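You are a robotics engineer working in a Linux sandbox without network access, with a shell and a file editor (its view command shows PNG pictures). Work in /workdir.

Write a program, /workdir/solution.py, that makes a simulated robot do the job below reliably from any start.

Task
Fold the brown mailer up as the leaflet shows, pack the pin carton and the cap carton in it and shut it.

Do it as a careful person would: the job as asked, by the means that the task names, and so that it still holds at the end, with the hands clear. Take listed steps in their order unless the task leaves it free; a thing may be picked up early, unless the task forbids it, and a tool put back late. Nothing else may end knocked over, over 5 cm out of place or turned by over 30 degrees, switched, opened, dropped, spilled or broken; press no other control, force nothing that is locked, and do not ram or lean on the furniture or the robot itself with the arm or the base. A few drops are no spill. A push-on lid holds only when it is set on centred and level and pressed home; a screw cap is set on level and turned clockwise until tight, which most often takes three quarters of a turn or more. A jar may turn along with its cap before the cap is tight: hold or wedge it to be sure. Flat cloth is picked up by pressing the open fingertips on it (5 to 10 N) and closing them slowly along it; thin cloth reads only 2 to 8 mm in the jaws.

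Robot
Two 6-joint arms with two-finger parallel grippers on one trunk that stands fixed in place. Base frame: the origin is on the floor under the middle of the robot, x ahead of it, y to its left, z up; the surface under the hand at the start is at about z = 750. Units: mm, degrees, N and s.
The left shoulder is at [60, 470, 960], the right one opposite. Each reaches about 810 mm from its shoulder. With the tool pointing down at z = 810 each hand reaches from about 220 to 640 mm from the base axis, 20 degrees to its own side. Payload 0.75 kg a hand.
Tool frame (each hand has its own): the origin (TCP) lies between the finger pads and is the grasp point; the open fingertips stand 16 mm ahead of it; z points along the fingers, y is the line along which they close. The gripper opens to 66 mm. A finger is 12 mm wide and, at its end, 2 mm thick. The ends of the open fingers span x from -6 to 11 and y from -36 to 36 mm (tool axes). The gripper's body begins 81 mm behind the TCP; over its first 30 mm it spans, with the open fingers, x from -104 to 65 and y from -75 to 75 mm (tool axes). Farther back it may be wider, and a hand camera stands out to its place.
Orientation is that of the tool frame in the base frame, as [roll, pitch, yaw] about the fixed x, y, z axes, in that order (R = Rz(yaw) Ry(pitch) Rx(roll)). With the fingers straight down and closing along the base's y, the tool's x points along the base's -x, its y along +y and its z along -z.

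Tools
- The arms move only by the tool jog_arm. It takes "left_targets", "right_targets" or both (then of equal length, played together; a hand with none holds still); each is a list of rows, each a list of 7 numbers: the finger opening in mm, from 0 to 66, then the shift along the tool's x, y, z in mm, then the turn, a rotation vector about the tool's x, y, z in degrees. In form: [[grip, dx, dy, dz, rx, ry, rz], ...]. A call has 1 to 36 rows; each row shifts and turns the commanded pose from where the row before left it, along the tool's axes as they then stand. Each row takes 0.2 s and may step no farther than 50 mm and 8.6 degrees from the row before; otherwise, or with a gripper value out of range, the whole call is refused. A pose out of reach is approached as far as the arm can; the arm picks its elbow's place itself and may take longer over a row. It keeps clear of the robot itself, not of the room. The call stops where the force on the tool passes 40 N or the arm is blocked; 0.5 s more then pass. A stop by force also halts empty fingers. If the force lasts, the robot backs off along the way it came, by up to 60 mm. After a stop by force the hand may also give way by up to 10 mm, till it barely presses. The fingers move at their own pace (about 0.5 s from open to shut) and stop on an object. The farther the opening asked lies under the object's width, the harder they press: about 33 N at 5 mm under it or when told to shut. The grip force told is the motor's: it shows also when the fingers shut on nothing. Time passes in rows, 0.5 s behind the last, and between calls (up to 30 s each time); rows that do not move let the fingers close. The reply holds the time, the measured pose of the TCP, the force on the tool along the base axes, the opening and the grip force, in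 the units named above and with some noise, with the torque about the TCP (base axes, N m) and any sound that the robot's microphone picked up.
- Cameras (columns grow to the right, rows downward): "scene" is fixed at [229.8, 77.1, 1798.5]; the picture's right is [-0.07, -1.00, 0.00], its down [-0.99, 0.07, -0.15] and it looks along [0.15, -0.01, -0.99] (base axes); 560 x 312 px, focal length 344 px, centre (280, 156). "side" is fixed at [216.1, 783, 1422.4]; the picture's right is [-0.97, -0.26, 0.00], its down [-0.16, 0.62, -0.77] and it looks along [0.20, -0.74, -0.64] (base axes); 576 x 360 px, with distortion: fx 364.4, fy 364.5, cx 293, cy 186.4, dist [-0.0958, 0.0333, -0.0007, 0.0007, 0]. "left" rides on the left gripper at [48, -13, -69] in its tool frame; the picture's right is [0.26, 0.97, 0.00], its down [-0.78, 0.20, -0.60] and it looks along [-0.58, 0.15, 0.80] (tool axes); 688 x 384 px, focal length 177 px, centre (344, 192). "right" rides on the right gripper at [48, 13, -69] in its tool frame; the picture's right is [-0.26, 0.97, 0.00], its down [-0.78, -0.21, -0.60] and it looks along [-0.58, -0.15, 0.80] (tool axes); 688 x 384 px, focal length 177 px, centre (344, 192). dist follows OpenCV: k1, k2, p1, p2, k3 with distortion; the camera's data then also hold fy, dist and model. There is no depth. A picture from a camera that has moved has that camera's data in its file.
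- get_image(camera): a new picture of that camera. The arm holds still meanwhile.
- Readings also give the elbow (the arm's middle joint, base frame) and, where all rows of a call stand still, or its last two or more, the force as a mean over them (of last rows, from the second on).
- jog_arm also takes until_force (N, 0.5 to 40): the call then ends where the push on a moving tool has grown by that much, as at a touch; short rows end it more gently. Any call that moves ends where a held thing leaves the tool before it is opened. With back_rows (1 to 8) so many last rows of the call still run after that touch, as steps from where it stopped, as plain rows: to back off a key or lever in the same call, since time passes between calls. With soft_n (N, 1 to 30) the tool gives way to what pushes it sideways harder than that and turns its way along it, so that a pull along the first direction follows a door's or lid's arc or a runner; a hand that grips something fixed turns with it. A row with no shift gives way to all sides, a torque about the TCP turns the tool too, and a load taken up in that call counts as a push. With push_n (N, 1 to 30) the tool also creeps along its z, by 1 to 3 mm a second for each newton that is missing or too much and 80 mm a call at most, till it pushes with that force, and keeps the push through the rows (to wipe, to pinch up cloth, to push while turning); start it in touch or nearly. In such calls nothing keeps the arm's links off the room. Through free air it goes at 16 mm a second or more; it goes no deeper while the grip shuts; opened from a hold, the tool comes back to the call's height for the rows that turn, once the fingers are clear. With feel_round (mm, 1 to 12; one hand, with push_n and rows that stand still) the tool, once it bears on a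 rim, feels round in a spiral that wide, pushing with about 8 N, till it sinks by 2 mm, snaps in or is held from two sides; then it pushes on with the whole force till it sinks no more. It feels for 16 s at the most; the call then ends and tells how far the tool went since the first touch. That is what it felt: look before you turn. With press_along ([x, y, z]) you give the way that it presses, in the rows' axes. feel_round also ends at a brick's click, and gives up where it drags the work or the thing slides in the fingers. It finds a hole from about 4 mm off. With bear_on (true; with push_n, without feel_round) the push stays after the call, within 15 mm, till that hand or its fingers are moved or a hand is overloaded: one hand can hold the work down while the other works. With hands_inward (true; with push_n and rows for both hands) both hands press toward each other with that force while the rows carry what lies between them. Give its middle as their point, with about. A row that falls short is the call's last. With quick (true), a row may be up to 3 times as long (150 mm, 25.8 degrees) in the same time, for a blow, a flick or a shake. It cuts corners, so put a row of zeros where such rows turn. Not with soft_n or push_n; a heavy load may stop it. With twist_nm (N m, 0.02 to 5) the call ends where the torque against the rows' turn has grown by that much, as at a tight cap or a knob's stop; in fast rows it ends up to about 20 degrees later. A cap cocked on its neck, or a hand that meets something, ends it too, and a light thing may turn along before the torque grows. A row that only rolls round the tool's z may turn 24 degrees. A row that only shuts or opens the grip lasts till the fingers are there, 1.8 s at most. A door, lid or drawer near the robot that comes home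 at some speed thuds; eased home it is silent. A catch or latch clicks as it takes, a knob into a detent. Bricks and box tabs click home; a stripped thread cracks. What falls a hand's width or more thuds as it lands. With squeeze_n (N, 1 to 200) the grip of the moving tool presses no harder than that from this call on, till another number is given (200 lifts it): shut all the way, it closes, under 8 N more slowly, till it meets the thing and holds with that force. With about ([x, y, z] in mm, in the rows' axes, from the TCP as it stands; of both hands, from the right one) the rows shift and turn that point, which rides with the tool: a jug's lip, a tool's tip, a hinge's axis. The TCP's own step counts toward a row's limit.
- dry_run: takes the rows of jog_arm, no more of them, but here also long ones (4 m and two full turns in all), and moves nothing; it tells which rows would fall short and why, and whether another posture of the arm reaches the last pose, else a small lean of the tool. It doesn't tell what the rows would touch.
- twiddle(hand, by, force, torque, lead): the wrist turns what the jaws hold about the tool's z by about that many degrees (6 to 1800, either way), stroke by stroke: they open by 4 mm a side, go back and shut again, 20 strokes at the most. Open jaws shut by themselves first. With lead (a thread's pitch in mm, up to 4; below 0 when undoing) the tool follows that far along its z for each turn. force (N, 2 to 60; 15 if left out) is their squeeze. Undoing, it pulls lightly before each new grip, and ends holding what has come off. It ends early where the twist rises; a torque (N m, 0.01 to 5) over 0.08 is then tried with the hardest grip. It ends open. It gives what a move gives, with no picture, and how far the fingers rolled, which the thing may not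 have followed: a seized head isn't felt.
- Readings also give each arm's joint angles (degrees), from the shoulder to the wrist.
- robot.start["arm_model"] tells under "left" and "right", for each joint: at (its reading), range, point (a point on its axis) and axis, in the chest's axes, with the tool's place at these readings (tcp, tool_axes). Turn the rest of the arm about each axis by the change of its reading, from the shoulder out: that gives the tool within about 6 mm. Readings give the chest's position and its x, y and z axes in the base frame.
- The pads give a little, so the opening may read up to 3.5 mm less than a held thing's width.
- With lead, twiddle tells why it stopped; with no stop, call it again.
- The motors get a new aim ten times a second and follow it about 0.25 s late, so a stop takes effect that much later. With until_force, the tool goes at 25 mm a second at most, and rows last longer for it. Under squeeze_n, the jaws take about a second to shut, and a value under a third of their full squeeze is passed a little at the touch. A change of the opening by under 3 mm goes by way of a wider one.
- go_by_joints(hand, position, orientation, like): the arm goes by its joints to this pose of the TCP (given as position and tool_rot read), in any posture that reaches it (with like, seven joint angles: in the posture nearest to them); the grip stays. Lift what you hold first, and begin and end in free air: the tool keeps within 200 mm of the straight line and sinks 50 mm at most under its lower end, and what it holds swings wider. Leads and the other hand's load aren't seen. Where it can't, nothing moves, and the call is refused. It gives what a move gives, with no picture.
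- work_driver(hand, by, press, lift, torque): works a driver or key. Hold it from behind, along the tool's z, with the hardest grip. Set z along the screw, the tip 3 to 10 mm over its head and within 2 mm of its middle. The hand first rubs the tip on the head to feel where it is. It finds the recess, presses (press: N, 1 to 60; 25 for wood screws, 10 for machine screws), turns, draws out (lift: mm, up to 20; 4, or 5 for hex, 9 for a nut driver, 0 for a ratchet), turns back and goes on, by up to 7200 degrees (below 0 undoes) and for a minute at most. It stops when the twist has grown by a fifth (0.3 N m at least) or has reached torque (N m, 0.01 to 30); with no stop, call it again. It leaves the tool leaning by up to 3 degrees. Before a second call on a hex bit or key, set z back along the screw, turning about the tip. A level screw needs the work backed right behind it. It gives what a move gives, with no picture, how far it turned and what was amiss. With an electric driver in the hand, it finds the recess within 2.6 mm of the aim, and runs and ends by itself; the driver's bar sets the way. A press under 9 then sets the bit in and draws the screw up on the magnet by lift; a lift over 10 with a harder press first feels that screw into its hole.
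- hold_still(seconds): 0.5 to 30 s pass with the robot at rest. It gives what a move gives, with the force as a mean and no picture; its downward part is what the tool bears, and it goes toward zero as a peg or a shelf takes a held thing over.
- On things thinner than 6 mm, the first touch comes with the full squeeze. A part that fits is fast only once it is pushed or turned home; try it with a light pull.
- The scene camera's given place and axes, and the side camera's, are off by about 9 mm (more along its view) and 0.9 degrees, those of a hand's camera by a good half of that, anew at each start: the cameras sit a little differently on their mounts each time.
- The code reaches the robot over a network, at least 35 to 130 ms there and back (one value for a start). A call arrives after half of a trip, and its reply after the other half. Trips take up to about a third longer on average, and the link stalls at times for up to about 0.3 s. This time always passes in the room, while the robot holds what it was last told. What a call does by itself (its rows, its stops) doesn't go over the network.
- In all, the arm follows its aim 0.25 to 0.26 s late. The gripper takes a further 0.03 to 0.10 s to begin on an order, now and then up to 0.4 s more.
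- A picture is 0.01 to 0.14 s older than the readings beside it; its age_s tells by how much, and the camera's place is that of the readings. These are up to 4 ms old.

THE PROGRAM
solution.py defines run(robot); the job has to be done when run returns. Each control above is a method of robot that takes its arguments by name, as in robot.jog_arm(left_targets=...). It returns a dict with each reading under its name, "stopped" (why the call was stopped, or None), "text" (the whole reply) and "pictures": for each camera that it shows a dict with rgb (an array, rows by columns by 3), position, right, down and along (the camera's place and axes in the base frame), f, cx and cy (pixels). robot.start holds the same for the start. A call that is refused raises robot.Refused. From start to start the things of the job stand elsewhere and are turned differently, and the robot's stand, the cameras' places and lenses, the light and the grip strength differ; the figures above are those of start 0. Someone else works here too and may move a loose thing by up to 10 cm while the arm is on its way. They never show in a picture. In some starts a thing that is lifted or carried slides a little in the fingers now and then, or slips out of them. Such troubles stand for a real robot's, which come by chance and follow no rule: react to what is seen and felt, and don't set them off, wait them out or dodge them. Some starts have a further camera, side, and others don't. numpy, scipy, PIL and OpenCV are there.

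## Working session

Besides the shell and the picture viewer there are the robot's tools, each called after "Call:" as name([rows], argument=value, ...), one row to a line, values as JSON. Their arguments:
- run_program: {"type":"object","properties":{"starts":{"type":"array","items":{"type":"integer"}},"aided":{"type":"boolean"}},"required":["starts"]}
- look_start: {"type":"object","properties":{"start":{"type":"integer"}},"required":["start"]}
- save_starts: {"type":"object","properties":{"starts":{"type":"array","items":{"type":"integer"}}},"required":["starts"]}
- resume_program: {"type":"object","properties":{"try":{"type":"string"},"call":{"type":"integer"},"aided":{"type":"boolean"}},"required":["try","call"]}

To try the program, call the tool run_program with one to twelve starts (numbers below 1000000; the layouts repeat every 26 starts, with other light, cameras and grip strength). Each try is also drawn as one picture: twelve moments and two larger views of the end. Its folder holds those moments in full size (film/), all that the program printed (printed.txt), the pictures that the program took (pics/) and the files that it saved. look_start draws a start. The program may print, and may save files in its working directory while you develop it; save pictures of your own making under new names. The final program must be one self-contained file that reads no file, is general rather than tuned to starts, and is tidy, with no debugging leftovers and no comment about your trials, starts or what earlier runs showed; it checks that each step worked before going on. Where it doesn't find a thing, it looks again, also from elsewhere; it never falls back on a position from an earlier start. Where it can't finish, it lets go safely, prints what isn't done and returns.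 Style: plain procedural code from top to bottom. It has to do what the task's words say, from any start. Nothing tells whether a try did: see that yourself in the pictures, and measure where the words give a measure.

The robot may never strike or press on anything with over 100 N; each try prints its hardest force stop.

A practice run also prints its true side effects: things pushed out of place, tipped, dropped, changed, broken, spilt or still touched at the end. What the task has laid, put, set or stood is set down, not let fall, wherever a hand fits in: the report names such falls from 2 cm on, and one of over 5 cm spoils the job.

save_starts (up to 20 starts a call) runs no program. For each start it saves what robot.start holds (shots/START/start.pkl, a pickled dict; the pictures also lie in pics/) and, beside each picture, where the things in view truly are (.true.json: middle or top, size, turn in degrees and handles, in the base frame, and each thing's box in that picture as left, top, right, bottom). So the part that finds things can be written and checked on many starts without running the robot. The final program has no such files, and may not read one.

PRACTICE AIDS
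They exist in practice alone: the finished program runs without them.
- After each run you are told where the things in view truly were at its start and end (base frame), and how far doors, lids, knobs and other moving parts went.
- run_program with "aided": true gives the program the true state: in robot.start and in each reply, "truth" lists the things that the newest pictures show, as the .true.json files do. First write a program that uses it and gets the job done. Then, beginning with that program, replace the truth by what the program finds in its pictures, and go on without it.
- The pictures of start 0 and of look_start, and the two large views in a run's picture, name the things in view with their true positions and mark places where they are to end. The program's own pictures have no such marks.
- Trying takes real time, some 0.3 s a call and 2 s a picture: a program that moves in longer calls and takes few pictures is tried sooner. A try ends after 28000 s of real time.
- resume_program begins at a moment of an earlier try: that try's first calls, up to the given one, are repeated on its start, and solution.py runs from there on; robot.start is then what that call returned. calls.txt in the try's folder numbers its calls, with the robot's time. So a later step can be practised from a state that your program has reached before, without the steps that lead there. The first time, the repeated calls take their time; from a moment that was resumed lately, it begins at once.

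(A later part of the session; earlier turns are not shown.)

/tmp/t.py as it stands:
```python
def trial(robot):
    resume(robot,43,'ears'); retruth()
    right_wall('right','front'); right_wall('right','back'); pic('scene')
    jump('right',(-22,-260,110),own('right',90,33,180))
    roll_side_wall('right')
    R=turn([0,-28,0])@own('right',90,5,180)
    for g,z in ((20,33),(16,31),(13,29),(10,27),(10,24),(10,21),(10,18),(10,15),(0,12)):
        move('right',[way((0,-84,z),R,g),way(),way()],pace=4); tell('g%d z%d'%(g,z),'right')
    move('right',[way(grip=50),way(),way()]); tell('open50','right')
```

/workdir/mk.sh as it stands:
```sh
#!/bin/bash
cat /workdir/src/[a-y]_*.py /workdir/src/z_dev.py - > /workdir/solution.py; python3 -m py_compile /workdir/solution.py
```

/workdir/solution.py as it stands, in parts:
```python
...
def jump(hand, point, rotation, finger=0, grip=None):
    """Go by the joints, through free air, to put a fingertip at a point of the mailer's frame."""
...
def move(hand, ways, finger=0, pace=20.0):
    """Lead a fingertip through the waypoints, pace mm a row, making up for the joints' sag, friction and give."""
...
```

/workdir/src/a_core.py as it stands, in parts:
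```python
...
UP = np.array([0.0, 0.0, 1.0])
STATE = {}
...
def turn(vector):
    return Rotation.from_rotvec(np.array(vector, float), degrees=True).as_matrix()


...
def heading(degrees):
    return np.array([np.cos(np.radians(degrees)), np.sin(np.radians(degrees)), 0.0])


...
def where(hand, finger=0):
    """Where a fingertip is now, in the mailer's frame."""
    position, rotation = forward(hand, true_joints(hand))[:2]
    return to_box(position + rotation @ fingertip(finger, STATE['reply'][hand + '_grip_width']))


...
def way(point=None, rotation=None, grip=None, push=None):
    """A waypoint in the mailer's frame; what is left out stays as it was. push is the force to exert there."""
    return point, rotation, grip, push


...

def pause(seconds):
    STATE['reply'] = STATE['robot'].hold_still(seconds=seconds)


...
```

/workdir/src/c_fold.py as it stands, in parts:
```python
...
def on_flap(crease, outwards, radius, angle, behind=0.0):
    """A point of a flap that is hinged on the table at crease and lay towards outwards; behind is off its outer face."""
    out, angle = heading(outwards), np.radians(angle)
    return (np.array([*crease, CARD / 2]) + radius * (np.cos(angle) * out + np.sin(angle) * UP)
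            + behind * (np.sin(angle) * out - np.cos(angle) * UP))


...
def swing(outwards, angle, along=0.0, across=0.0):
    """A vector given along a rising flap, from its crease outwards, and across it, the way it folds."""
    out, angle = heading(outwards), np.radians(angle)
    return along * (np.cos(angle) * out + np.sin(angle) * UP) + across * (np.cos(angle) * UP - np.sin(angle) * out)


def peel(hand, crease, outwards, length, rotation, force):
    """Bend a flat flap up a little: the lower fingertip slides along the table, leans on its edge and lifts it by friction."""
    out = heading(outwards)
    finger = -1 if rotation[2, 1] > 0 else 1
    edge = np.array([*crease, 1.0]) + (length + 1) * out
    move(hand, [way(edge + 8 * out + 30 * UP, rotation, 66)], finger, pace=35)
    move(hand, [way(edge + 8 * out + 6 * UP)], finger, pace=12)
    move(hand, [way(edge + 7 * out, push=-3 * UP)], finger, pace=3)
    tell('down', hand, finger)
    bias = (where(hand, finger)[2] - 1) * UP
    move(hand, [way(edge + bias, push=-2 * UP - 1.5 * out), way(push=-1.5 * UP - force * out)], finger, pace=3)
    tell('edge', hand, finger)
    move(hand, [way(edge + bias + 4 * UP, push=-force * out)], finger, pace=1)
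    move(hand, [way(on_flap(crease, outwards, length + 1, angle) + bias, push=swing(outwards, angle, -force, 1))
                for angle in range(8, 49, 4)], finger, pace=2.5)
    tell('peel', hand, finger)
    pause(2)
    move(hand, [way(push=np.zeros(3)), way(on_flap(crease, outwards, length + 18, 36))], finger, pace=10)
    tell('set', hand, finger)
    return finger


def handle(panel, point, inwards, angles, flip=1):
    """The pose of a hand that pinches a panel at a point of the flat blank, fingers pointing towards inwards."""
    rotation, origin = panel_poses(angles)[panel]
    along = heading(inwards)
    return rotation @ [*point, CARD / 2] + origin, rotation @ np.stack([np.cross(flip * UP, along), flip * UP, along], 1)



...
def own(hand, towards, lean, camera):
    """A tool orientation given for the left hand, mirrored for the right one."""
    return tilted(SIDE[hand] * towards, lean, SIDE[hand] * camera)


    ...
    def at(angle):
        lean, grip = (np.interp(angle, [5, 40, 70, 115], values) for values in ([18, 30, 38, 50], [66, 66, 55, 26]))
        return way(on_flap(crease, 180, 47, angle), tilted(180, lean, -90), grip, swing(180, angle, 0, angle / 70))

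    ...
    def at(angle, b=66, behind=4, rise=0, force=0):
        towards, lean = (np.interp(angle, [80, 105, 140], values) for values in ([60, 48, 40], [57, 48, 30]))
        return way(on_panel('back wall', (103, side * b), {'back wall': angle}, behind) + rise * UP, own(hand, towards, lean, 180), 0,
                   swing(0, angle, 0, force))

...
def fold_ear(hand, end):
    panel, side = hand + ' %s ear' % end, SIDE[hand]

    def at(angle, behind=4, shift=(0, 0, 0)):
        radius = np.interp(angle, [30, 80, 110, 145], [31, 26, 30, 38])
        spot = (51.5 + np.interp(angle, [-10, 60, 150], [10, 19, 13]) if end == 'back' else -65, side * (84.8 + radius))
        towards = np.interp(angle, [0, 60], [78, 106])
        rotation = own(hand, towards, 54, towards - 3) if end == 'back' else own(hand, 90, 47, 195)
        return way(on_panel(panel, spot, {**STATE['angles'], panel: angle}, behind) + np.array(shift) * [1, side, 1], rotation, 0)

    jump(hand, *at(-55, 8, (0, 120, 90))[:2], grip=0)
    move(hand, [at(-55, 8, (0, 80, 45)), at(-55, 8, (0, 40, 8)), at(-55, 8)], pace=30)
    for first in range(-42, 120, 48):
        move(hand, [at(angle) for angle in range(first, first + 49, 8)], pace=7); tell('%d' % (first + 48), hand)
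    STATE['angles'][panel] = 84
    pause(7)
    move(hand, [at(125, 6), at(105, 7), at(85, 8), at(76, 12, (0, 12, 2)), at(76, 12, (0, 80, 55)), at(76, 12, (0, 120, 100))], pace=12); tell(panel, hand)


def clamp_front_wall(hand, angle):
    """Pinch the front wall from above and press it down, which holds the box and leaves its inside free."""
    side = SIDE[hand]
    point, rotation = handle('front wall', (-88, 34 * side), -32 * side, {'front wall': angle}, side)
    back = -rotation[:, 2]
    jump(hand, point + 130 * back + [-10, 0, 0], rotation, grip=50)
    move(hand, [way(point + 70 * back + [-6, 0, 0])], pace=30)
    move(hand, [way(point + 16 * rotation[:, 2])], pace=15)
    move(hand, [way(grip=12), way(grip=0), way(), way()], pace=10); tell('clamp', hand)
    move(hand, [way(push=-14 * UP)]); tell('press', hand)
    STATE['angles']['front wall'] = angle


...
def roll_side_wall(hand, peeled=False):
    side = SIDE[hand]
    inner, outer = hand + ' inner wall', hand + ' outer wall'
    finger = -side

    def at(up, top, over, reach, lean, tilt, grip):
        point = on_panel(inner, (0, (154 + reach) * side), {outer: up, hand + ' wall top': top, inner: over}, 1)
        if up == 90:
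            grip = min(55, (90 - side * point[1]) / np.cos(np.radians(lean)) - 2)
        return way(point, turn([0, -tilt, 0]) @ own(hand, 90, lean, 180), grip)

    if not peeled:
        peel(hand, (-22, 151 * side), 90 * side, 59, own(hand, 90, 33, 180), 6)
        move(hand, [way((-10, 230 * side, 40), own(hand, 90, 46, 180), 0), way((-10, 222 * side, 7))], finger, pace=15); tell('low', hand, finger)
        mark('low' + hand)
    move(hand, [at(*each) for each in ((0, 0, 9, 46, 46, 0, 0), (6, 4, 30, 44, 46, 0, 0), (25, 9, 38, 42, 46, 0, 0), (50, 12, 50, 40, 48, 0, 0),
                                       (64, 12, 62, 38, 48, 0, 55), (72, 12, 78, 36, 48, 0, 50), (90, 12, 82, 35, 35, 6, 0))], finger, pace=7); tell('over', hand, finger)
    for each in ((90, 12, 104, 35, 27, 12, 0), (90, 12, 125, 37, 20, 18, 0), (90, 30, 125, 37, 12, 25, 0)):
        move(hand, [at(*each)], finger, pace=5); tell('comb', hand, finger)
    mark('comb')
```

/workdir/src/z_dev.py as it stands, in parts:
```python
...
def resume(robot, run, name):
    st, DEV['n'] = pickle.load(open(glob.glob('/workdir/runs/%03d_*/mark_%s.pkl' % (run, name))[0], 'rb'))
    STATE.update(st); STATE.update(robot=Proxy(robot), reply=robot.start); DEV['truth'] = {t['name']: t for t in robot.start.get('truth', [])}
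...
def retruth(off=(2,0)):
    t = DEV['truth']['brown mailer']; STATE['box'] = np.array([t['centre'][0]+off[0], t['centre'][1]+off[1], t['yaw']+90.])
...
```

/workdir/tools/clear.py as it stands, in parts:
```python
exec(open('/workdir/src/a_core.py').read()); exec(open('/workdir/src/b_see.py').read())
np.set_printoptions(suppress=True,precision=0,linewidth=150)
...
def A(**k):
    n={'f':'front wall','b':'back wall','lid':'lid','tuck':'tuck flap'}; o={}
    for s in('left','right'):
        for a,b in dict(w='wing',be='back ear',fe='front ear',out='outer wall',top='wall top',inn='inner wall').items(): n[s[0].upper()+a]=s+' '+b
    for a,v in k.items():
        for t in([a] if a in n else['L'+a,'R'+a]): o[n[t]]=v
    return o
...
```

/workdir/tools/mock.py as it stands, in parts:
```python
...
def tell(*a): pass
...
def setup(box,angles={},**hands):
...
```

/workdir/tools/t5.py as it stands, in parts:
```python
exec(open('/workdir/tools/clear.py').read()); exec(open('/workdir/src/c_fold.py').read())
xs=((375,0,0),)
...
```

```bash
cd /workdir; python3 - <<'E'
s=open('src/c_fold.py').read()
s=s.replace("""    jump(hand, *at(-55, 8, (0, 120, 90))[:2], grip=0)
    move(hand, [at(-55, 8, (0, 80, 45)), at(-55, 8, (0, 40, 8)), at(-55, 8)], pace=30)
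    for first in range(-42, 120, 48):
        move(hand, [at(angle) for angle in range(first, first + 49, 8)], pace=7); tell('%d' % (first + 48), hand)
""","""    jump(hand, *at(-20, 30, (0, 120, 90))[:2], grip=0)
    move(hand, [at(-20, 30, (0, 80, 45)), at(-20, 30, (0, 40, 8)), at(-20, 30)], pace=30)
    for first in range(-18, 120, 56):
        move(hand, [at(angle) for angle in range(first, first + 57, 8)], pace=7); tell('%d' % (first + 56), hand)
""")
open('src/c_fold.py','w').write(s)
E
python3 tools/mock.py <<'E'
setup((384,0,-4),A(f=88,b=86,Rw=10,Lbe=-20,Lfe=-20))
SKIP={'front wall'}; clamp_front_wall('right',86)
SKIP=set(); fold_ear('left','back')
fold_ear('left','front')
E
sed -n '/^def trial/,$p' solution.py > /tmp/t.py; ./mk.sh < /tmp/t.py
```

```text
fold_ear:178 l move f/Lback ear 7@6
fold_ear:180 l move f/Lback ear 0@1; t/Lback ear 0@2
fold_ear:180 l move rail/Lwing 7@7; rail/Lfront ear 6@7
fold_ear:183 l move f/Lback ear 0@0; t/Lback ear 0@0
fold_ear:178 l move f/Lfront ear 3@6
fold_ear:180 l move f/Lfront ear 0@0; t/Lfront ear 0@2
fold_ear:180 l move f/front wall 6@7; f/Lfront ear 5@7
fold_ear:183 l move f/Lfront ear 0@0; t/Lfront ear 0@1
```

```bash
cd /workdir; python3 - <<'E'
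s=open('src/c_fold.py').read()
s=s.replace("at(-20, 30, (0, 40, 8)), at(-20, 30)]","at(-20, 30, (0, 40, 8)), at(-20, 30, (0, 9, 0))]")
s=s.replace("else own(hand, 90, 47, 195)\n        return","else own(hand, np.interp(angle, [0, 60], [98, 90]), 47, 195)\n        return")
open('src/c_fold.py','w').write(s)
E
python3 tools/mock.py <<'E'
setup((384,0,-4),A(f=88,b=86,Rw=10,Lbe=-20,Lfe=-20))
SKIP={'front wall'}; clamp_front_wall('right',86)
SKIP=set(); fold_ear('left','back')
fold_ear('left','front')
E
./mk.sh < /tmp/t.py
```

```text
fold_ear:180 l move f/Lback ear 0@1; t/Lback ear 0@2
fold_ear:180 l move rail/Lwing 7@7; rail/Lfront ear 6@7
fold_ear:183 l move f/Lback ear 0@0; t/Lback ear 0@0
fold_ear:178 l move f/Lfront ear 7@6
fold_ear:180 l move f/Lfront ear 0@1; t/Lfront ear 0@2
fold_ear:180 l move f/front wall 6@7; f/Lfront ear 5@7
fold_ear:183 l move f/Lfront ear 0@0; t/Lfront ear 0@1
```

Call:
resume_program(try="044_start5", call=150, aided=true)

```text
start 5: the program ran to its end; ended at 697 s after 49 calls; force stops 0; side effects: sample mailer front is still touched; picture: runs/050_start5/film.png
truly, at the start (base frame, mm): brown mailer middle [347.0, 13.0, 751.0], turned -97.0 degrees; pin carton middle [307.0, 330.0, 758.0], turned -135.0 degrees; brown mailer inside top [351.0, 13.0, 753.0], turned -97.0 degrees; cap carton middle [402.0, -326.0, 759.0], turned 80.0 degrees; brown mailer right inner wall middle [324.0, -168.0, 751.0], turned to -0.0 degrees (shut 90.0, open 0.0); brown mailer right wall top middle [328.0, -136.0, 751.0], turned to -0.0 degrees (shut 90.0, open 0.0); brown mailer left outer wall middle [363.0, 130.0, 751.0], turned to -0.0 degrees (shut 90.0, open 0.0); brown mailer right back ear middle [412.0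, -103.0, 751.0], turned to 0.0 degrees (shut 90.0, open 0.0); brown mailer left front ear middle [282.0, 130.0, 751.0], turned to -0.0 degrees (shut 90.0, open 0.0); brown mailer right outer wall middle [332.0, -104.0, 751.0], turned to -0.0 degrees (shut 90.0, open 0.0); brown mailer left wall top middle [367.0, 163.0, 751.0], turned to -0.0 degrees (shut 90.0, open 0.0); brown mailer left inner wall middle [371.0, 195.0, 751.0], turned to -0.0 degrees (shut 90.0, open 0.0); brown mailer left back ear middle [440.0, 110.0, 751.0], turned to 0.0 degrees (shut 90.0, open 0.0); brown mailer right lid wing middle [494.0, -105.0, 751.0], turned to 0.0 degrees (shut 90.0, open 0.0); brown mailer front wall middle [267.0, 24.0, 751.0], turned to 0.0 degrees (shut 90.0, open 0.0); brown mailer right front ear middle [255.0, -83.0, 751.0], turned to -0.0 degrees (shut 90.0, open 0.0)
truly, at the end (base frame, mm): brown mailer middle [384.0, -6.0, 752.0], turned -93.0 degrees; pin carton middle [307.0, 330.0, 758.0], turned -135.0 degrees; brown mailer inside top [388.0, -6.0, 753.0], turned -93.0 degrees; cap carton middle [402.0, -326.0, 759.0], turned 80.0 degrees; brown mailer left front ear middle [360.0, 82.0, 780.0], turned to 86.5 degrees (shut 90.0, open 0.0); brown mailer front wall middle [332.0, -3.0, 781.0], turned to 89.6 degrees (shut 90.0, open 0.0); brown mailer left back ear middle [420.0, 79.0, 781.0], turned to 85.0 degrees (shut 90.0, open 0.0); brown mailer left outer wall middle [391.0, 112.0, 752.0], turned to 0.2 degrees (shut 90.0, open 0.0); brown mailer left wall top middle [393.0, 145.0, 752.0], turned to -1.4 degrees (shut 90.0, open 0.0); brown mailer right front ear middle [321.0, -109.0, 780.0], turned to -13.0 degrees (shut 90.0, open 0.0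); brown mailer left inner wall middle [395.0, 174.0, 763.0], turned to 25.7 degrees (shut 90.0, open 0.0); brown mailer left lid wing middle [447.0, 89.0, 861.0], turned to 1.1 degrees (shut 90.0, open 0.0); brown mailer right outer wall middle [377.0, -124.0, 752.0], turned to 0.3 degrees (shut 90.0, open 0.0); brown mailer back wall middle [437.0, -9.0, 781.0], turned to 86.3 degrees (shut 90.0, open 0.0); brown mailer right back ear middle [434.0, -116.0, 779.0], turned to -10.5 degrees (shut 90.0, open 0.0); brown mailer lid middle [441.0, -10.0, 860.0], turned to 0.8 degrees (shut 90.0, open 0.0)
truly, parts that move: brown mailer right inner wall turns from 90 (shut) to 0 (open) degrees: -0 at the start, -0.1 to -0 on the way, -0.1 at the end; brown mailer right wall top turns from 90 (shut) to 0 (open) degrees: -0 at the start, -0.1 to -0 on the way, -0.1 at the end; brown mailer left outer wall turns from 90 (shut) to 0 (open) degrees: -0 at the start, -0.1 to 0.4 on the way, 0.2 at the end; brown mailer right back ear turns from 90 (shut) to 0 (open) degrees: 0 at the start, -10.6 to 0 on the way, -10.5 at the end; brown mailer left front ear turns from 90 (shut) to 0 (open) degrees: -0 at the start, -13.1 to 146.5 on the way, 86.5 at the end; brown mailer right outer wall turns from 90 (shut) to 0 (open) degrees: -0 at the start, -0 to 0.4 on the way, 0.3 at the end; brown mailer left wall top turns from 90 (shut) to 0 (open) degrees: -0 at the start, -1.5 to 1.2 on the way, -1.4 at the end; brown mailer left inner wall turns from 90 (shut) to 0 (open) degrees: -0 at the start, -0 to 25.7 on the way, 25.7 at the end
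 -0.5 -2.1) F(1 0 -1) [-2 -1 2 y0] Lbe=85 Lfe=-13 Ltop=-1 Rbe=-11 Rlidw=14 b=78 f=85
168 38 l(-42 112 14) e(-4.1 0.2 -2.0) F(-2 2 0) [-2 0 1 y0] Lbe=85 Lfe=36 Ltop=-1 Rbe=-11 b=78 f=85
169 94 l(-25 90 14) e(-0.9 2.3 -2.7) F(-3 3 -0) [-2 0 1 y0] Lbe=85 Lfe=82 Ltop=-1 Rbe=-11 b=78 f=85
170 150 l(-27 57 14) e(2.3 2.9 -2.0) F(1 -0 -1) [-2 0 2 y0] Lbe=85 Lfe=146 Ltop=-1 Rbe=-11 b=78 f=85
172 left front ear l(-30 224 115) e(0.3 -0.5 -1.5) F(2 -1 0) [-2 0 2 y0] Lbe=85 Lfe=86 Rbe=-10 Rlidw=14 b=78 f=85
176 prop l(48 101 120) e(0.8 0.6 -1.5) F(0 -0 -1) [-2 0 2 y1] Lbe=85 Lfe=86 Llidw=1 Rbe=-10 Rlidw=14 b=93 f=90
178 nudged l(96 211 113) e(1.5 1.5 -0.7) F(4 -0 -1) [-2 0 2 y1] Lbe=85 Lfe=86 Llidw=1 Rbe=-10 Rlidw=14 b=87 f=89
== mark ears call 178
182 down l(-22 219 3) e(-0.2 0.6 1.6) F(-1 1 5) [-2 0 2 y0] Lbe=85 Lfe=86 Rbe=-10 Rlidw=14 b=87 f=89
183 edge l(-24 208 3) e(-2.0 -2.5 0.4) F(-1 10 0) [-2 -2 1 y0] Lbe=85 Lfe=86 Rbe=-10 Rlidw=14 b=87 f=90
185 peel l(-34 179 46) e(-11.5 -12.5 -1.5) F(0 1 -0) [-2 -2 2 y0] Lbe=85 Lfe=86 Llidw=1 Rbe=-10 b=87 f=90
187 set l(-21 213 47) e(0.8 -0.6 -0.0) F(-0 -0 -0) [-2 -2 2 y0] Lbe=85 Lfe=86 Llidw=1 Rbe=-10 b=87 f=90
188 low l(-12 224 6) e(-2.5 1.7 -0.8) F(-3 -0 0) [-2 -2 2 y0] Lbe=85 Lfe=86 Rbe=-10 Rlidw=14 b=87 f=90
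== mark lowleft call 188
190 over l(-1 52 65) e(-1.2 0.7 -1.3) F(-1 -0 -0) [1 -5 2 y-2] Lbe=85 Lfe=86 Lin=26 Llidw=1 Ltop=-2 Rbe=-10 b=86 f=89
191 comb l(-0 55 53) e(-0.0 0.5 -0.5) F(0 -1 0) [1 -5 2 y-2] Lbe=85 Lfe=86 Lin=26 Llidw=1 Ltop=-2 Rbe=-10 b=86 f=89
192 comb l(-1 61 41) e(-1.2 1.3 -0.2) F(-0 1 -1) [1 -5 2 y-2] Lbe=85 Lfe=86 Lin=26 Llidw=1 Ltop=-2 Rbe=-10 b=86 f=89
193 comb l(0 67 34) e(0.1 -0.1 0.7) F(0 -1 0) [1 -5 2 y-2] Lbe=85 Lfe=86 Lin=26 Llidw=1 Ltop=-2 Rbe=-10 b=86 f=89
== mark comb call 193
194 fork l(-1 81 32) e(-1.0 0.4 -0.9) F(-1 1 -1) [1 -5 2 y-2] Lbe=85 Lfe=86 Lin=26 Llidw=1 Ltop=-2 Rbe=-10 b=86 f=89
195 g12 z31 l(-1 83 31) e(-0.8 -1.0 0.1) F(-1 0 0) [1 -5 2 y-2] Lbe=85 Lfe=86 Lin=26 Llidw=1 Ltop=-2 Rbe=-10 b=86 f=89
196 g0 z31 l(-2 80 31) e(-2.1 -3.7 0.1) F(1 -3 0) g2.4 [1 -4 2 y-2] Lbe=85 Lfe=88 Lin=26 Llidw=1 Ltop=-2 Rbe=-10 b=86 f=89
197 g0 z25 l(-2 79 31) e(-1.7 -4.6 5.8) F(-2 1 4) g2.4 [1 -4 1 y-2] Lbe=85 Lfe=90 Lin=26 Llidw=1 Ltop=-1 Rbe=-10 b=86 f=90
198 g0 z21 l(-1 79 29) e(-0.7 -5.4 8.3) F(-2 2 8) g2.4 [1 -4 2 y-2] Lbe=85 Lfe=91 Lin=26 Llidw=1 Ltop=-1 Rbe=-10 b=86 f=91
199 open50 l(-1 84 20) e(-0.6 -0.1 -0.9) F(-0 0 0) [1 -4 2 y-1] Lbe=85 Lfe=86 Lin=26 Llidw=1 Ltop=-1 Rbe=-10 b=86 f=90
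```

```bash
cd /workdir; head -12 runs/050_start5/printed.txt
```

```text
== mark walls call 153
157 clamp r(-53 -27 23) e(-0.0 -1.4 -1.6) F(0 -2 1) g1.8 [-3 0 2 y0] Lbe=-11 Lfe=-13 Rbe=-11 Rlidw=14 b=86 f=86
158 press r(-55 -27 22) e(-1.6 -1.8 -2.0) F(0 1 11) g1.8 [-5 1 2 y1] Lbe=-11 Lfe=-13 Rbe=-11 Rlidw=14 b=85 f=85
161 38 l(42 116 16) e(3.8 3.8 -2.4) F(1 1 -2) [-2 0 3 y0 t2] Lbe=29 Lfe=-13 Ltop=-1 Rbe=-11 b=86 f=87
162 94 l(29 93 19) e(3.7 4.7 -1.4) F(0 2 0) [-2 0 2 y0] Lbe=80 Lfe=-13 Ltop=-1 Rbe=-11 b=86 f=85
163 150 l(27 55 15) e(-2.2 0.7 -1.7) F(-0 0 0) [-2 0 2 y0] Lbe=144 Lfe=-13 Ltop=-1 Rbe=-11 b=80 f=85
165 left back ear l(30 224 119) e(-0.6 -0.5 -2.1) F(1 0 -1) [-2 -1 2 y0] Lbe=85 Lfe=-13 Ltop=-1 Rbe=-11 Rlidw=14 b=78 f=85
168 38 l(-42 112 14) e(-4.1 0.2 -2.0) F(-2 2 0) [-2 0 1 y0] Lbe=85 Lfe=36 Ltop=-1 Rbe=-11 b=78 f=85
169 94 l(-25 90 14) e(-0.9 2.3 -2.7) F(-3 3 -0) [-2 0 1 y0] Lbe=85 Lfe=82 Ltop=-1 Rbe=-11 b=78 f=85
170 150 l(-27 57 14) e(2.3 2.9 -2.0) F(1 -0 -1) [-2 0 2 y0] Lbe=85 Lfe=146 Ltop=-1 Rbe=-11 b=78 f=85
172 left front ear l(-30 224 115) e(0.3 -0.5 -1.5) F(2 -1 0) [-2 0 2 y0] Lbe=85 Lfe=86 Rbe=-10 Rlidw=14 b=78 f=85
176 prop l(48 101 120) e(0.8 0.6 -1.5) F(0 -0 -1) [-2 0 2 y1] Lbe=85 Lfe=86 Llidw=1 Rbe=-10 Rlidw=14 b=93 f=90
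```

```bash
cd /workdir; python3 - <<'E'
s=open('src/c_fold.py').read()
a=s.index('def peel('); b=s.index('def handle(')
s=s[:a]+'''def peel(hand, crease, outwards, length, rotation, force):
    """Bend a flat flap up a little: the lower fingertip slides along the table, leans on its edge and lifts it by friction."""
    out = heading(outwards)
    finger = -1 if rotation[2, 1] > 0 else 1
    edge = on_flap(crease, outwards, length + 1, 0)
    move(hand, [way(edge + 10 * out + 30 * UP, rotation, 66)], finger, pace=35)
    move(hand, [way(edge + 10 * out + 6 * UP)], finger, pace=12)
    move(hand, [way(edge + 9 * out - UP, push=-3 * UP)], finger, pace=3)
    tell('down', hand, finger)
    bias = (where(hand, finger) - edge)[2] * UP
    move(hand, [way(edge + bias, push=-3 * UP - 2.5 * out), way(push=-2.5 * UP - (force + 1.5) * out)], finger, pace=3)
    tell('edge', hand, finger)
    bias += (where(hand, finger) - edge) @ out * out
    move(hand, [way(edge + bias), way(edge + bias + 4 * UP, push=-force * out)], finger, pace=1)
    tell('lift', hand, finger)
    move(hand, [way(on_flap(crease, outwards, length + 1, angle) + bias, push=swing(outwards, angle, -force, 1))
                for angle in range(8, 49, 4)], finger, pace=2.5)
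    sunk = (edge + bias - where(hand, finger)) @ swing(outwards, 48, 1) + (length + 1) * (1 - np.cos(np.radians(48)))
    tell('peel %.1f' % sunk, hand, finger)
    pause(2)
    move(hand, [way(push=np.zeros(3)), way(on_flap(crease, outwards, length + 18, 36))], finger, pace=10)
    tell('set', hand, finger)
    return sunk < 5


'''+s[b:]
s=s.replace("move(hand, [way(push=-14 * UP)]); tell('press', hand)","move(hand, [way(push=-19 * UP)]); tell('press', hand)")
s=s.replace("        peel(hand, (-22, 151 * side), 90 * side, 59, own(hand, 90, 33, 180), 6)","        any(peel(hand, (-26, 152 * side), 90 * side, 58, own(hand, 90, 30, 180), 5) for _ in range(2))")
open('src/c_fold.py','w').write(s)
E
./mk.sh <<'E'
def trial(robot):
    resume(robot,50,'ears'); retruth(); move('right',[way(push=-19*UP)])
    jump('left',(-22,260,110),own('left',90,33,180))
    roll_side_wall('left')
    R=turn([0,-28,0])@own('left',90,5,180)
    move('left',[way((0,81,33),R,22)],pace=4); tell('fork','left')
    for g,z in ((12,31),(0,31),(0,25),(0,21)):
        move('left',[way((0,84,z),R),way(grip=g),way(),way()],pace=20); tell('g%d z%d'%(g,z),'left')
    move('left',[way(grip=50),way(),way()]); tell('open50','left')
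E
```

```text
(no output)
```

Call:
resume_program(try="050_start5", call=178, aided=true)

```text
start 5: the program ran to its end; ended at 700 s after 22 calls; force stops 0; side effects: sample mailer front is still touched; sample mailer left inner is still touched; picture: runs/051_start5/film.png
truly, at the start (base frame, mm): brown mailer middle [347.0, 13.0, 751.0], turned -97.0 degrees; pin carton middle [307.0, 330.0, 758.0], turned -135.0 degrees; brown mailer inside top [351.0, 13.0, 753.0], turned -97.0 degrees; cap carton middle [402.0, -326.0, 759.0], turned 80.0 degrees; brown mailer right inner wall middle [324.0, -168.0, 751.0], turned to -0.0 degrees (shut 90.0, open 0.0); brown mailer right wall top middle [328.0, -136.0, 751.0], turned to -0.0 degrees (shut 90.0, open 0.0); brown mailer left outer wall middle [363.0, 130.0, 751.0], turned to -0.0 degrees (shut 90.0, open 0.0); brown mailer right back ear middle [412.0, -103.0, 751.0], turned to 0.0 degrees (shut 90.0, open 0.0); brown mailer left front ear middle [282.0, 130.0, 751.0], turned to -0.0 degrees (shut 90.0, open 0.0); brown mailer right outer wall middle [332.0, -104.0, 751.0], turned to -0.0 degrees (shut 90.0, open 0.0); brown mailer left wall top middle [367.0, 163.0, 751.0], turned to -0.0 degrees (shut 90.0, open 0.0); brown mailer left inner wall middle [371.0, 195.0, 751.0], turned to -0.0 degrees (shut 90.0, open 0.0); brown mailer left back ear middle [440.0, 110.0, 751.0], turned to 0.0 degrees (shut 90.0, open 0.0); brown mailer right lid wing middle [494.0, -105.0, 751.0], turned to 0.0 degrees (shut 90.0, open 0.0); brown mailer front wall middle [267.0, 24.0, 751.0], turned to 0.0 degrees (shut 90.0, open 0.0); brown mailer right front ear middle [255.0, -83.0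, 751.0], turned to -0.0 degrees (shut 90.0, open 0.0)
truly, at the end (base frame, mm): brown mailer middle [381.0, -4.0, 752.0], turned -92.0 degrees; pin carton middle [307.0, 330.0, 758.0], turned -135.0 degrees; brown mailer inside top [385.0, -5.0, 753.0], turned -92.0 degrees; cap carton middle [402.0, -326.0, 759.0], turned 80.0 degrees; brown mailer left outer wall middle [384.0, 85.0, 781.0], turned to 88.7 degrees (shut 90.0, open 0.0); brown mailer left inner wall middle [383.0, 66.0, 785.0], turned to 62.5 degrees (shut 90.0, open 0.0); brown mailer left front ear middle [354.0, 82.0, 780.0], turned to 89.3 degrees (shut 90.0, open 0.0); brown mailer left wall top middle [384.0, 82.0, 810.0], turned to 92.2 degrees (shut 90.0, open 0.0); brown mailer front wall middle [329.0, -3.0, 781.0], turned to 88.9 degrees (shut 90.0, open 0.0); brown mailer left back ear middle [415.0, 80.0, 781.0], turned to 89.3 degrees (shut 90.0, open 0.0); brown mailer right front ear middle [321.0, -109.0, 779.0], turned to -13.0 degrees (shut 90.0, open 0.0); brown mailer left lid wing middle [442.0, 92.0, 860.0], turned to 1.1 degrees (shut 90.0, open 0.0); brown mailer back wall middle [435.0, -6.0, 781.0], turned to 86.1 degrees (shut 90.0, open 0.0); brown mailer right outer wall middle [378.0, -122.0, 752.0], turned to 0.7 degrees (shut 90.0, open 0.0); brown mailer lid middle [439.0, -6.0, 860.0], turned to 0.9 degrees (shut 90.0, open 0.0); brown mailer right back ear middle [436.0, -113.0, 779.0], turned to -10.5 degrees (shut 90.0, open 0.0)
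truly, parts that move: brown mailer right inner wall turns from 90 (shut) to 0 (open) degrees: -0 at the start, -0.1 to -0 on the way, -0.1 at the end; brown mailer right wall top turns from 90 (shut) to 0 (open) degrees: -0 at the start, -0.1 to -0 on the way, -0.1 at the end; brown mailer left outer wall turns from 90 (shut) to 0 (open) degrees: -0 at the start, -0.1 to 90.5 on the way, 88.7 at the end; brown mailer right back ear turns from 90 (shut) to 0 (open) degrees: 0 at the start, -10.6 to 0 on the way, -10.5 at the end; brown mailer left front ear turns from 90 (shut) to 0 (open) degrees: -0 at the start, -13.1 to 145.7 on the way, 89.3 at the end; brown mailer right outer wall turns from 90 (shut) to 0 (open) degrees: -0 at the start, -0 to 0.7 on the way, 0.7 at the end; brown mailer left wall top turns from 90 (shut) to 0 (open) degrees: -0 at the start, -1.4 to 98.1 on the way, 92.2 at the end; brown mailer left inner wall turns from 90 (shut) to 0 (open) degrees: -0 at the start, -0 to 68.9 on the way, 62.5 at the end
183 down l(-26 221 2) e(0.3 1.4 1.8) F(-3 4 9) [-2 0 2 y0] Lbe=85 Lfe=86 Rbe=-10 Rlidw=14 b=87 f=89
184 edge l(-28 208 2) e(-1.9 -2.7 0.2) F(0 12 1) [-2 -2 2 y0] Lbe=85 Lfe=86 Rbe=-10 Rlidw=14 b=87 f=89
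185 lift l(-28 208 4) e(-1.8 -0.1 -2.5) F(1 9 -2) [-2 -2 2 y0] Lbe=85 Lfe=86 Lout=1 Rbe=-10 Rlidw=14 b=87 f=89
186 peel 0.3 l(-28 186 48) e(-1.6 -2.6 2.0) F(-0 6 4) [-2 -3 1 y0] Lbe=85 Lfe=86 Lin=41 Llidw=1 Ltop=11 Rbe=-10 b=87 f=89
188 set l(-26 212 46) e(-0.2 -1.6 -0.4) F(2 -1 -0) [-2 -3 2 y0] Lbe=85 Lfe=86 Lin=18 Llidw=1 Rbe=-10 b=87 f=89
189 low l(-13 223 7) e(-3.4 0.8 -0.2) F(-2 -0 -0) [-2 -3 2 y0] Lbe=85 Lfe=86 Lin=18 Rbe=-10 Rlidw=14 b=87 f=89
== mark lowleft call 189
191 over l(3 52 71) e(3.5 0.6 4.6) F(-0 1 2) [-2 -3 1 y0] Lbe=89 Lfe=89 Lin=40 Llidw=1 Lout=89 Ltop=46 Rbe=-10 b=86 f=89
192 comb l(-1 54 53) e(-1.1 -0.1 -0.3) F(0 0 0) [-2 -3 2 y0] Lbe=89 Lfe=89 Lin=44 Llidw=1 Lout=84 Ltop=77 Rbe=-10 b=86 f=89
193 comb l(-1 57 45) e(-0.9 -2.7 3.3) F(-0 -0 2) [-2 -3 1 y0] Lbe=89 Lfe=89 Lin=40 Llidw=1 Lout=88 Ltop=97 Rbe=-10 b=86 f=89
194 comb l(0 64 38) e(0.0 -3.0 4.6) F(-1 -1 1) [-2 -3 2 y0] Lbe=89 Lfe=89 Lin=58 Llidw=1 Lout=89 Ltop=98 Rbe=-10 b=86 f=89
== mark comb call 194
195 fork l(-1 77 36) e(-0.5 -4.2 3.2) F(1 -2 -1) [-2 -2 2 y0] Lbe=89 Lfe=89 Lin=60 Llidw=1 Lout=89 Ltop=98 Rbe=-10 b=86 f=89
196 g12 z31 l(-1 77 36) e(-0.5 -7.2 4.8) F(2 -2 2) g17.4 [-2 -2 1 y0] Lbe=89 Lfe=89 Lin=67 Llidw=1 Lout=89 Ltop=95 Rbe=-10 b=86 f=89
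197 g0 z31 l(-1 77 36) e(-0.5 -7.0 4.8) F(1 -2 2) g17.1 [-2 -2 1 y0] Lbe=89 Lfe=89 Lin=68 Llidw=1 Lout=89 Ltop=94 Rbe=-10 b=86 f=89
198 g0 z25 l(-0 77 36) e(-0.4 -7.0 10.8) F(-2 2 10) g17.0 [-2 -2 1 y0] Lbe=89 Lfe=89 Lin=68 Llidw=1 Lout=89 Ltop=94 Rbe=-10 b=86 f=89
199 g0 z21 l(0 77 36) e(0.2 -7.0 15.0) F(-9 6 15) g17.0 [-2 -2 1 y0] Lbe=89 Lfe=89 Lin=69 Llidw=1 Lout=89 Ltop=94 Rbe=-10 b=86 f=89
200 open50 l(-2 82 22) e(-1.7 -1.8 1.0) F(-0 0 -1) [-2 -2 2 y0] Lbe=89 Lfe=89 Lin=62 Llidw=1 Lout=89 Ltop=92 Rbe=-10 b=86 f=89
```

```bash
cd /workdir; python3 - <<'E'
s=open('src/a_core.py').read()
s=s.replace("""def pause(seconds):""","""def squeeze(hand, grip, newtons):
    \"\"\"Bring the fingers to an opening without moving the hand; from now on they press no harder than this.\"\"\"
    STATE[hand]['grip'] = grip
    STATE['reply'] = STATE['robot'].jog_arm(**{hand + '_targets': [[float(grip), 0, 0, 0, 0, 0, 0]] * 2}, squeeze_n=newtons)


def pause(seconds):""")
open('src/a_core.py','w').write(s)
E
./mk.sh <<'E'
def trial(robot):
    resume(robot,51,'comb')
    R=turn([0,-28,0])@own('left',90,3,180)
    move('left',[way((0,78,30),R,26)],pace=4); tell('fork','left')
    squeeze('left',0,6); tell('light','left')
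    for z in (33,36,39,42):
        move('left',[way((0,78+(z-30)/3,z))],pace=2); tell('up z%d'%z,'left')
    for z in (34,28,22):
        move('left',[way((0,82,z))],pace=2); tell('down z%d'%z,'left')
    squeeze('left',0,200); tell('hard','left')
    squeeze('left',50,200); tell('open','left')
E
```

```text
(no output)
```

Call:
resume_program(try="051_start5", call=194, aided=true)

```text
start 5: the program ran to its end; ended at 706 s after 11 calls; force stops 0; side effects: sample mailer front is still touched; sample mailer left inner is still touched; picture: runs/052_start5/film.png
truly, at the start (base frame, mm): brown mailer middle [347.0, 13.0, 751.0], turned -97.0 degrees; pin carton middle [307.0, 330.0, 758.0], turned -135.0 degrees; brown mailer inside top [351.0, 13.0, 753.0], turned -97.0 degrees; cap carton middle [402.0, -326.0, 759.0], turned 80.0 degrees; brown mailer right inner wall middle [324.0, -168.0, 751.0], turned to -0.0 degrees (shut 90.0, open 0.0); brown mailer right wall top middle [328.0, -136.0, 751.0], turned to -0.0 degrees (shut 90.0, open 0.0); brown mailer left outer wall middle [363.0, 130.0, 751.0], turned to -0.0 degrees (shut 90.0, open 0.0); brown mailer right back ear middle [412.0, -103.0, 751.0], turned to 0.0 degrees (shut 90.0, open 0.0); brown mailer left front ear middle [282.0, 130.0, 751.0], turned to -0.0 degrees (shut 90.0, open 0.0); brown mailer right outer wall middle [332.0, -104.0, 751.0], turned to -0.0 degrees (shut 90.0, open 0.0); brown mailer left wall top middle [367.0, 163.0, 751.0], turned to -0.0 degrees (shut 90.0, open 0.0); brown mailer left inner wall middle [371.0, 195.0, 751.0], turned to -0.0 degrees (shut 90.0, open 0.0); brown mailer left back ear middle [440.0, 110.0, 751.0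], turned to 0.0 degrees (shut 90.0, open 0.0); brown mailer right lid wing middle [494.0, -105.0, 751.0], turned to 0.0 degrees (shut 90.0, open 0.0); brown mailer front wall middle [267.0, 24.0, 751.0], turned to 0.0 degrees (shut 90.0, open 0.0); brown mailer right front ear middle [255.0, -83.0, 751.0], turned to -0.0 degrees (shut 90.0, open 0.0)
truly, at the end (base frame, mm): brown mailer middle [381.0, -4.0, 752.0], turned -91.0 degrees; pin carton middle [307.0, 330.0, 758.0], turned -135.0 degrees; brown mailer inside top [385.0, -4.0, 753.0], turned -91.0 degrees; cap carton middle [402.0, -326.0, 759.0], turned 80.0 degrees; brown mailer left wall top middle [383.0, 83.0, 811.0], turned to 87.7 degrees (shut 90.0, open 0.0); brown mailer left outer wall middle [383.0, 86.0, 781.0], turned to 87.7 degrees (shut 90.0, open 0.0); brown mailer left inner wall middle [382.0, 61.0, 789.0], turned to 53.4 degrees (shut 90.0, open 0.0); brown mailer left front ear middle [353.0, 82.0, 780.0], turned to 89.2 degrees (shut 90.0, open 0.0); brown mailer front wall middle [329.0, -2.0, 781.0], turned to 89.0 degrees (shut 90.0, open 0.0); brown mailer left back ear middle [413.0, 81.0, 781.0], turned to 89.1 degrees (shut 90.0, open 0.0); brown mailer right front ear middle [321.0, -109.0, 779.0], turned to -13.0 degrees (shut 90.0, open 0.0); brown mailer left lid wing middle [440.0, 94.0, 860.0], turned to 1.1 degrees (shut 90.0, open 0.0); brown mailer back wall middle [434.0, -5.0, 781.0], turned to 86.1 degrees (shut 90.0, open 0.0); brown mailer right outer wall middle [378.0, -122.0, 752.0], turned to 1.0 degrees (shut 90.0, open 0.0); brown mailer lid middle [439.0, -5.0, 860.0], turned to 0.9 degrees (shut 90.0, open 0.0); brown mailer right back ear middle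 [436.0, -112.0, 779.0], turned to -10.5 degrees (shut 90.0, open 0.0)
truly, parts that move: brown mailer right inner wall turns from 90 (shut) to 0 (open) degrees: -0 at the start, -0.1 to -0 on the way, -0.1 at the end; brown mailer right wall top turns from 90 (shut) to 0 (open) degrees: -0 at the start, -0.1 to -0 on the way, -0.1 at the end; brown mailer left outer wall turns from 90 (shut) to 0 (open) degrees: -0 at the start, -0.1 to 90.5 on the way, 87.7 at the end; brown mailer right back ear turns from 90 (shut) to 0 (open) degrees: 0 at the start, -10.5 to 0 on the way, -10.5 at the end; brown mailer left front ear turns from 90 (shut) to 0 (open) degrees: -0 at the start, -0 to 90.1 on the way, 89.2 at the end; brown mailer right outer wall turns from 90 (shut) to 0 (open) degrees: -0 at the start, -0 to 1.1 on the way, 1 at the end; brown mailer left wall top turns from 90 (shut) to 0 (open) degrees: -0 at the start, -1 to 98.5 on the way, 87.7 at the end; brown mailer left inner wall turns from 90 (shut) to 0 (open) degrees: -0 at the start, -0 to 67.1 on the way, 53.4 at the end
195 fork l(-1 74 34) e(-0.6 -3.7 3.6) F(0 -3 1) [-2 -3 1 y0] Lbe=89 Lfe=89 Lin=55 Llidw=1 Lout=89 Ltop=98 Rbe=-10 Rfe=-13 b=86 f=89
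196 light l(-1 76 33) e(-0.7 -1.9 2.8) F(-1 -0 1) g19.9 [-2 -3 1 y0] Lbe=89 Lfe=89 Lin=63 Llidw=1 Lout=89 Ltop=98 Rbe=-10 Rfe=-13 b=86 f=89
197 up z33 l(-1 76 33) e(-0.8 -2.8 -0.0) F(2 -4 -3) g19.9 [-2 -3 2 y0] Lbe=89 Lfe=89 Lin=63 Llidw=1 Lout=89 Ltop=98 Rbe=-10 Rfe=-13 b=86 f=89
198 up z36 l(-2 77 34) e(-2.4 -3.1 -1.6) F(1 -3 -3) g19.7 [-2 -2 3 y1] Lbe=89 Lfe=89 Lin=63 Llidw=1 Lout=89 Ltop=98 Rbe=-10 Rfe=-13 b=86 f=89
199 up z39 l(-3 77 36) e(-3.4 -3.9 -3.5) F(1 -5 -5) g19.5 [-2 -2 3 y1 t2] Lbe=89 Lfe=89 Lin=64 Llidw=1 Lout=89 Ltop=97 Rbe=-10 Rfe=-13 b=86 f=90
200 up z42 l(-4 78 39) e(-4.1 -4.3 -3.1) F(1 -4 -4) g18.5 [-2 -2 4 y1 t3] Lbe=89 Lfe=89 Lin=64 Llidw=1 Lout=89 Ltop=97 Rbe=-10 Rfe=-13 Rout=1 b=86 f=91
201 down z34 l(-3 78 38) e(-2.7 -4.2 3.6) F(-1 1 -0) g18.5 [-2 -2 2 y1] Lbe=89 Lfe=89 Lin=64 Llidw=1 Lout=89 Ltop=97 Rbe=-10 Rfe=-13 Rout=1 b=86 f=90
202 down z28 l(-2 78 36) e(-1.8 -4.1 8.0) F(-3 2 5) g18.5 [-2 -2 1 y1] Lbe=89 Lfe=89 Lin=64 Llidw=1 Lout=89 Ltop=97 Rbe=-10 Rfe=-13 Rout=1 b=86 f=89
203 down z22 l(-1 77 33) e(-0.5 -4.9 11.1) F(-6 4 10) g19.4 [-2 -2 1 y1] Lbe=89 Lfe=89 Lin=64 Llidw=1 Lout=89 Ltop=97 Rbe=-10 Rfe=-13 Rout=1 b=86 f=89
204 hard l(-1 77 33) e(-0.5 -4.7 11.1) F(-5 5 10) g18.3 [-2 -2 1 y1] Lbe=89 Lfe=89 Lin=67 Llidw=1 Lout=89 Ltop=95 Rbe=-10 Rfe=-13 Rout=1 b=86 f=89
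205 open l(-1 77 33) e(-0.6 -4.9 11.1) F(-1 -1 1) [-2 -2 2 y1] Lbe=89 Lfe=89 Lin=53 Llidw=1 Lout=88 Ltop=88 Rbe=-10 Rfe=-13 b=86 f=89
```

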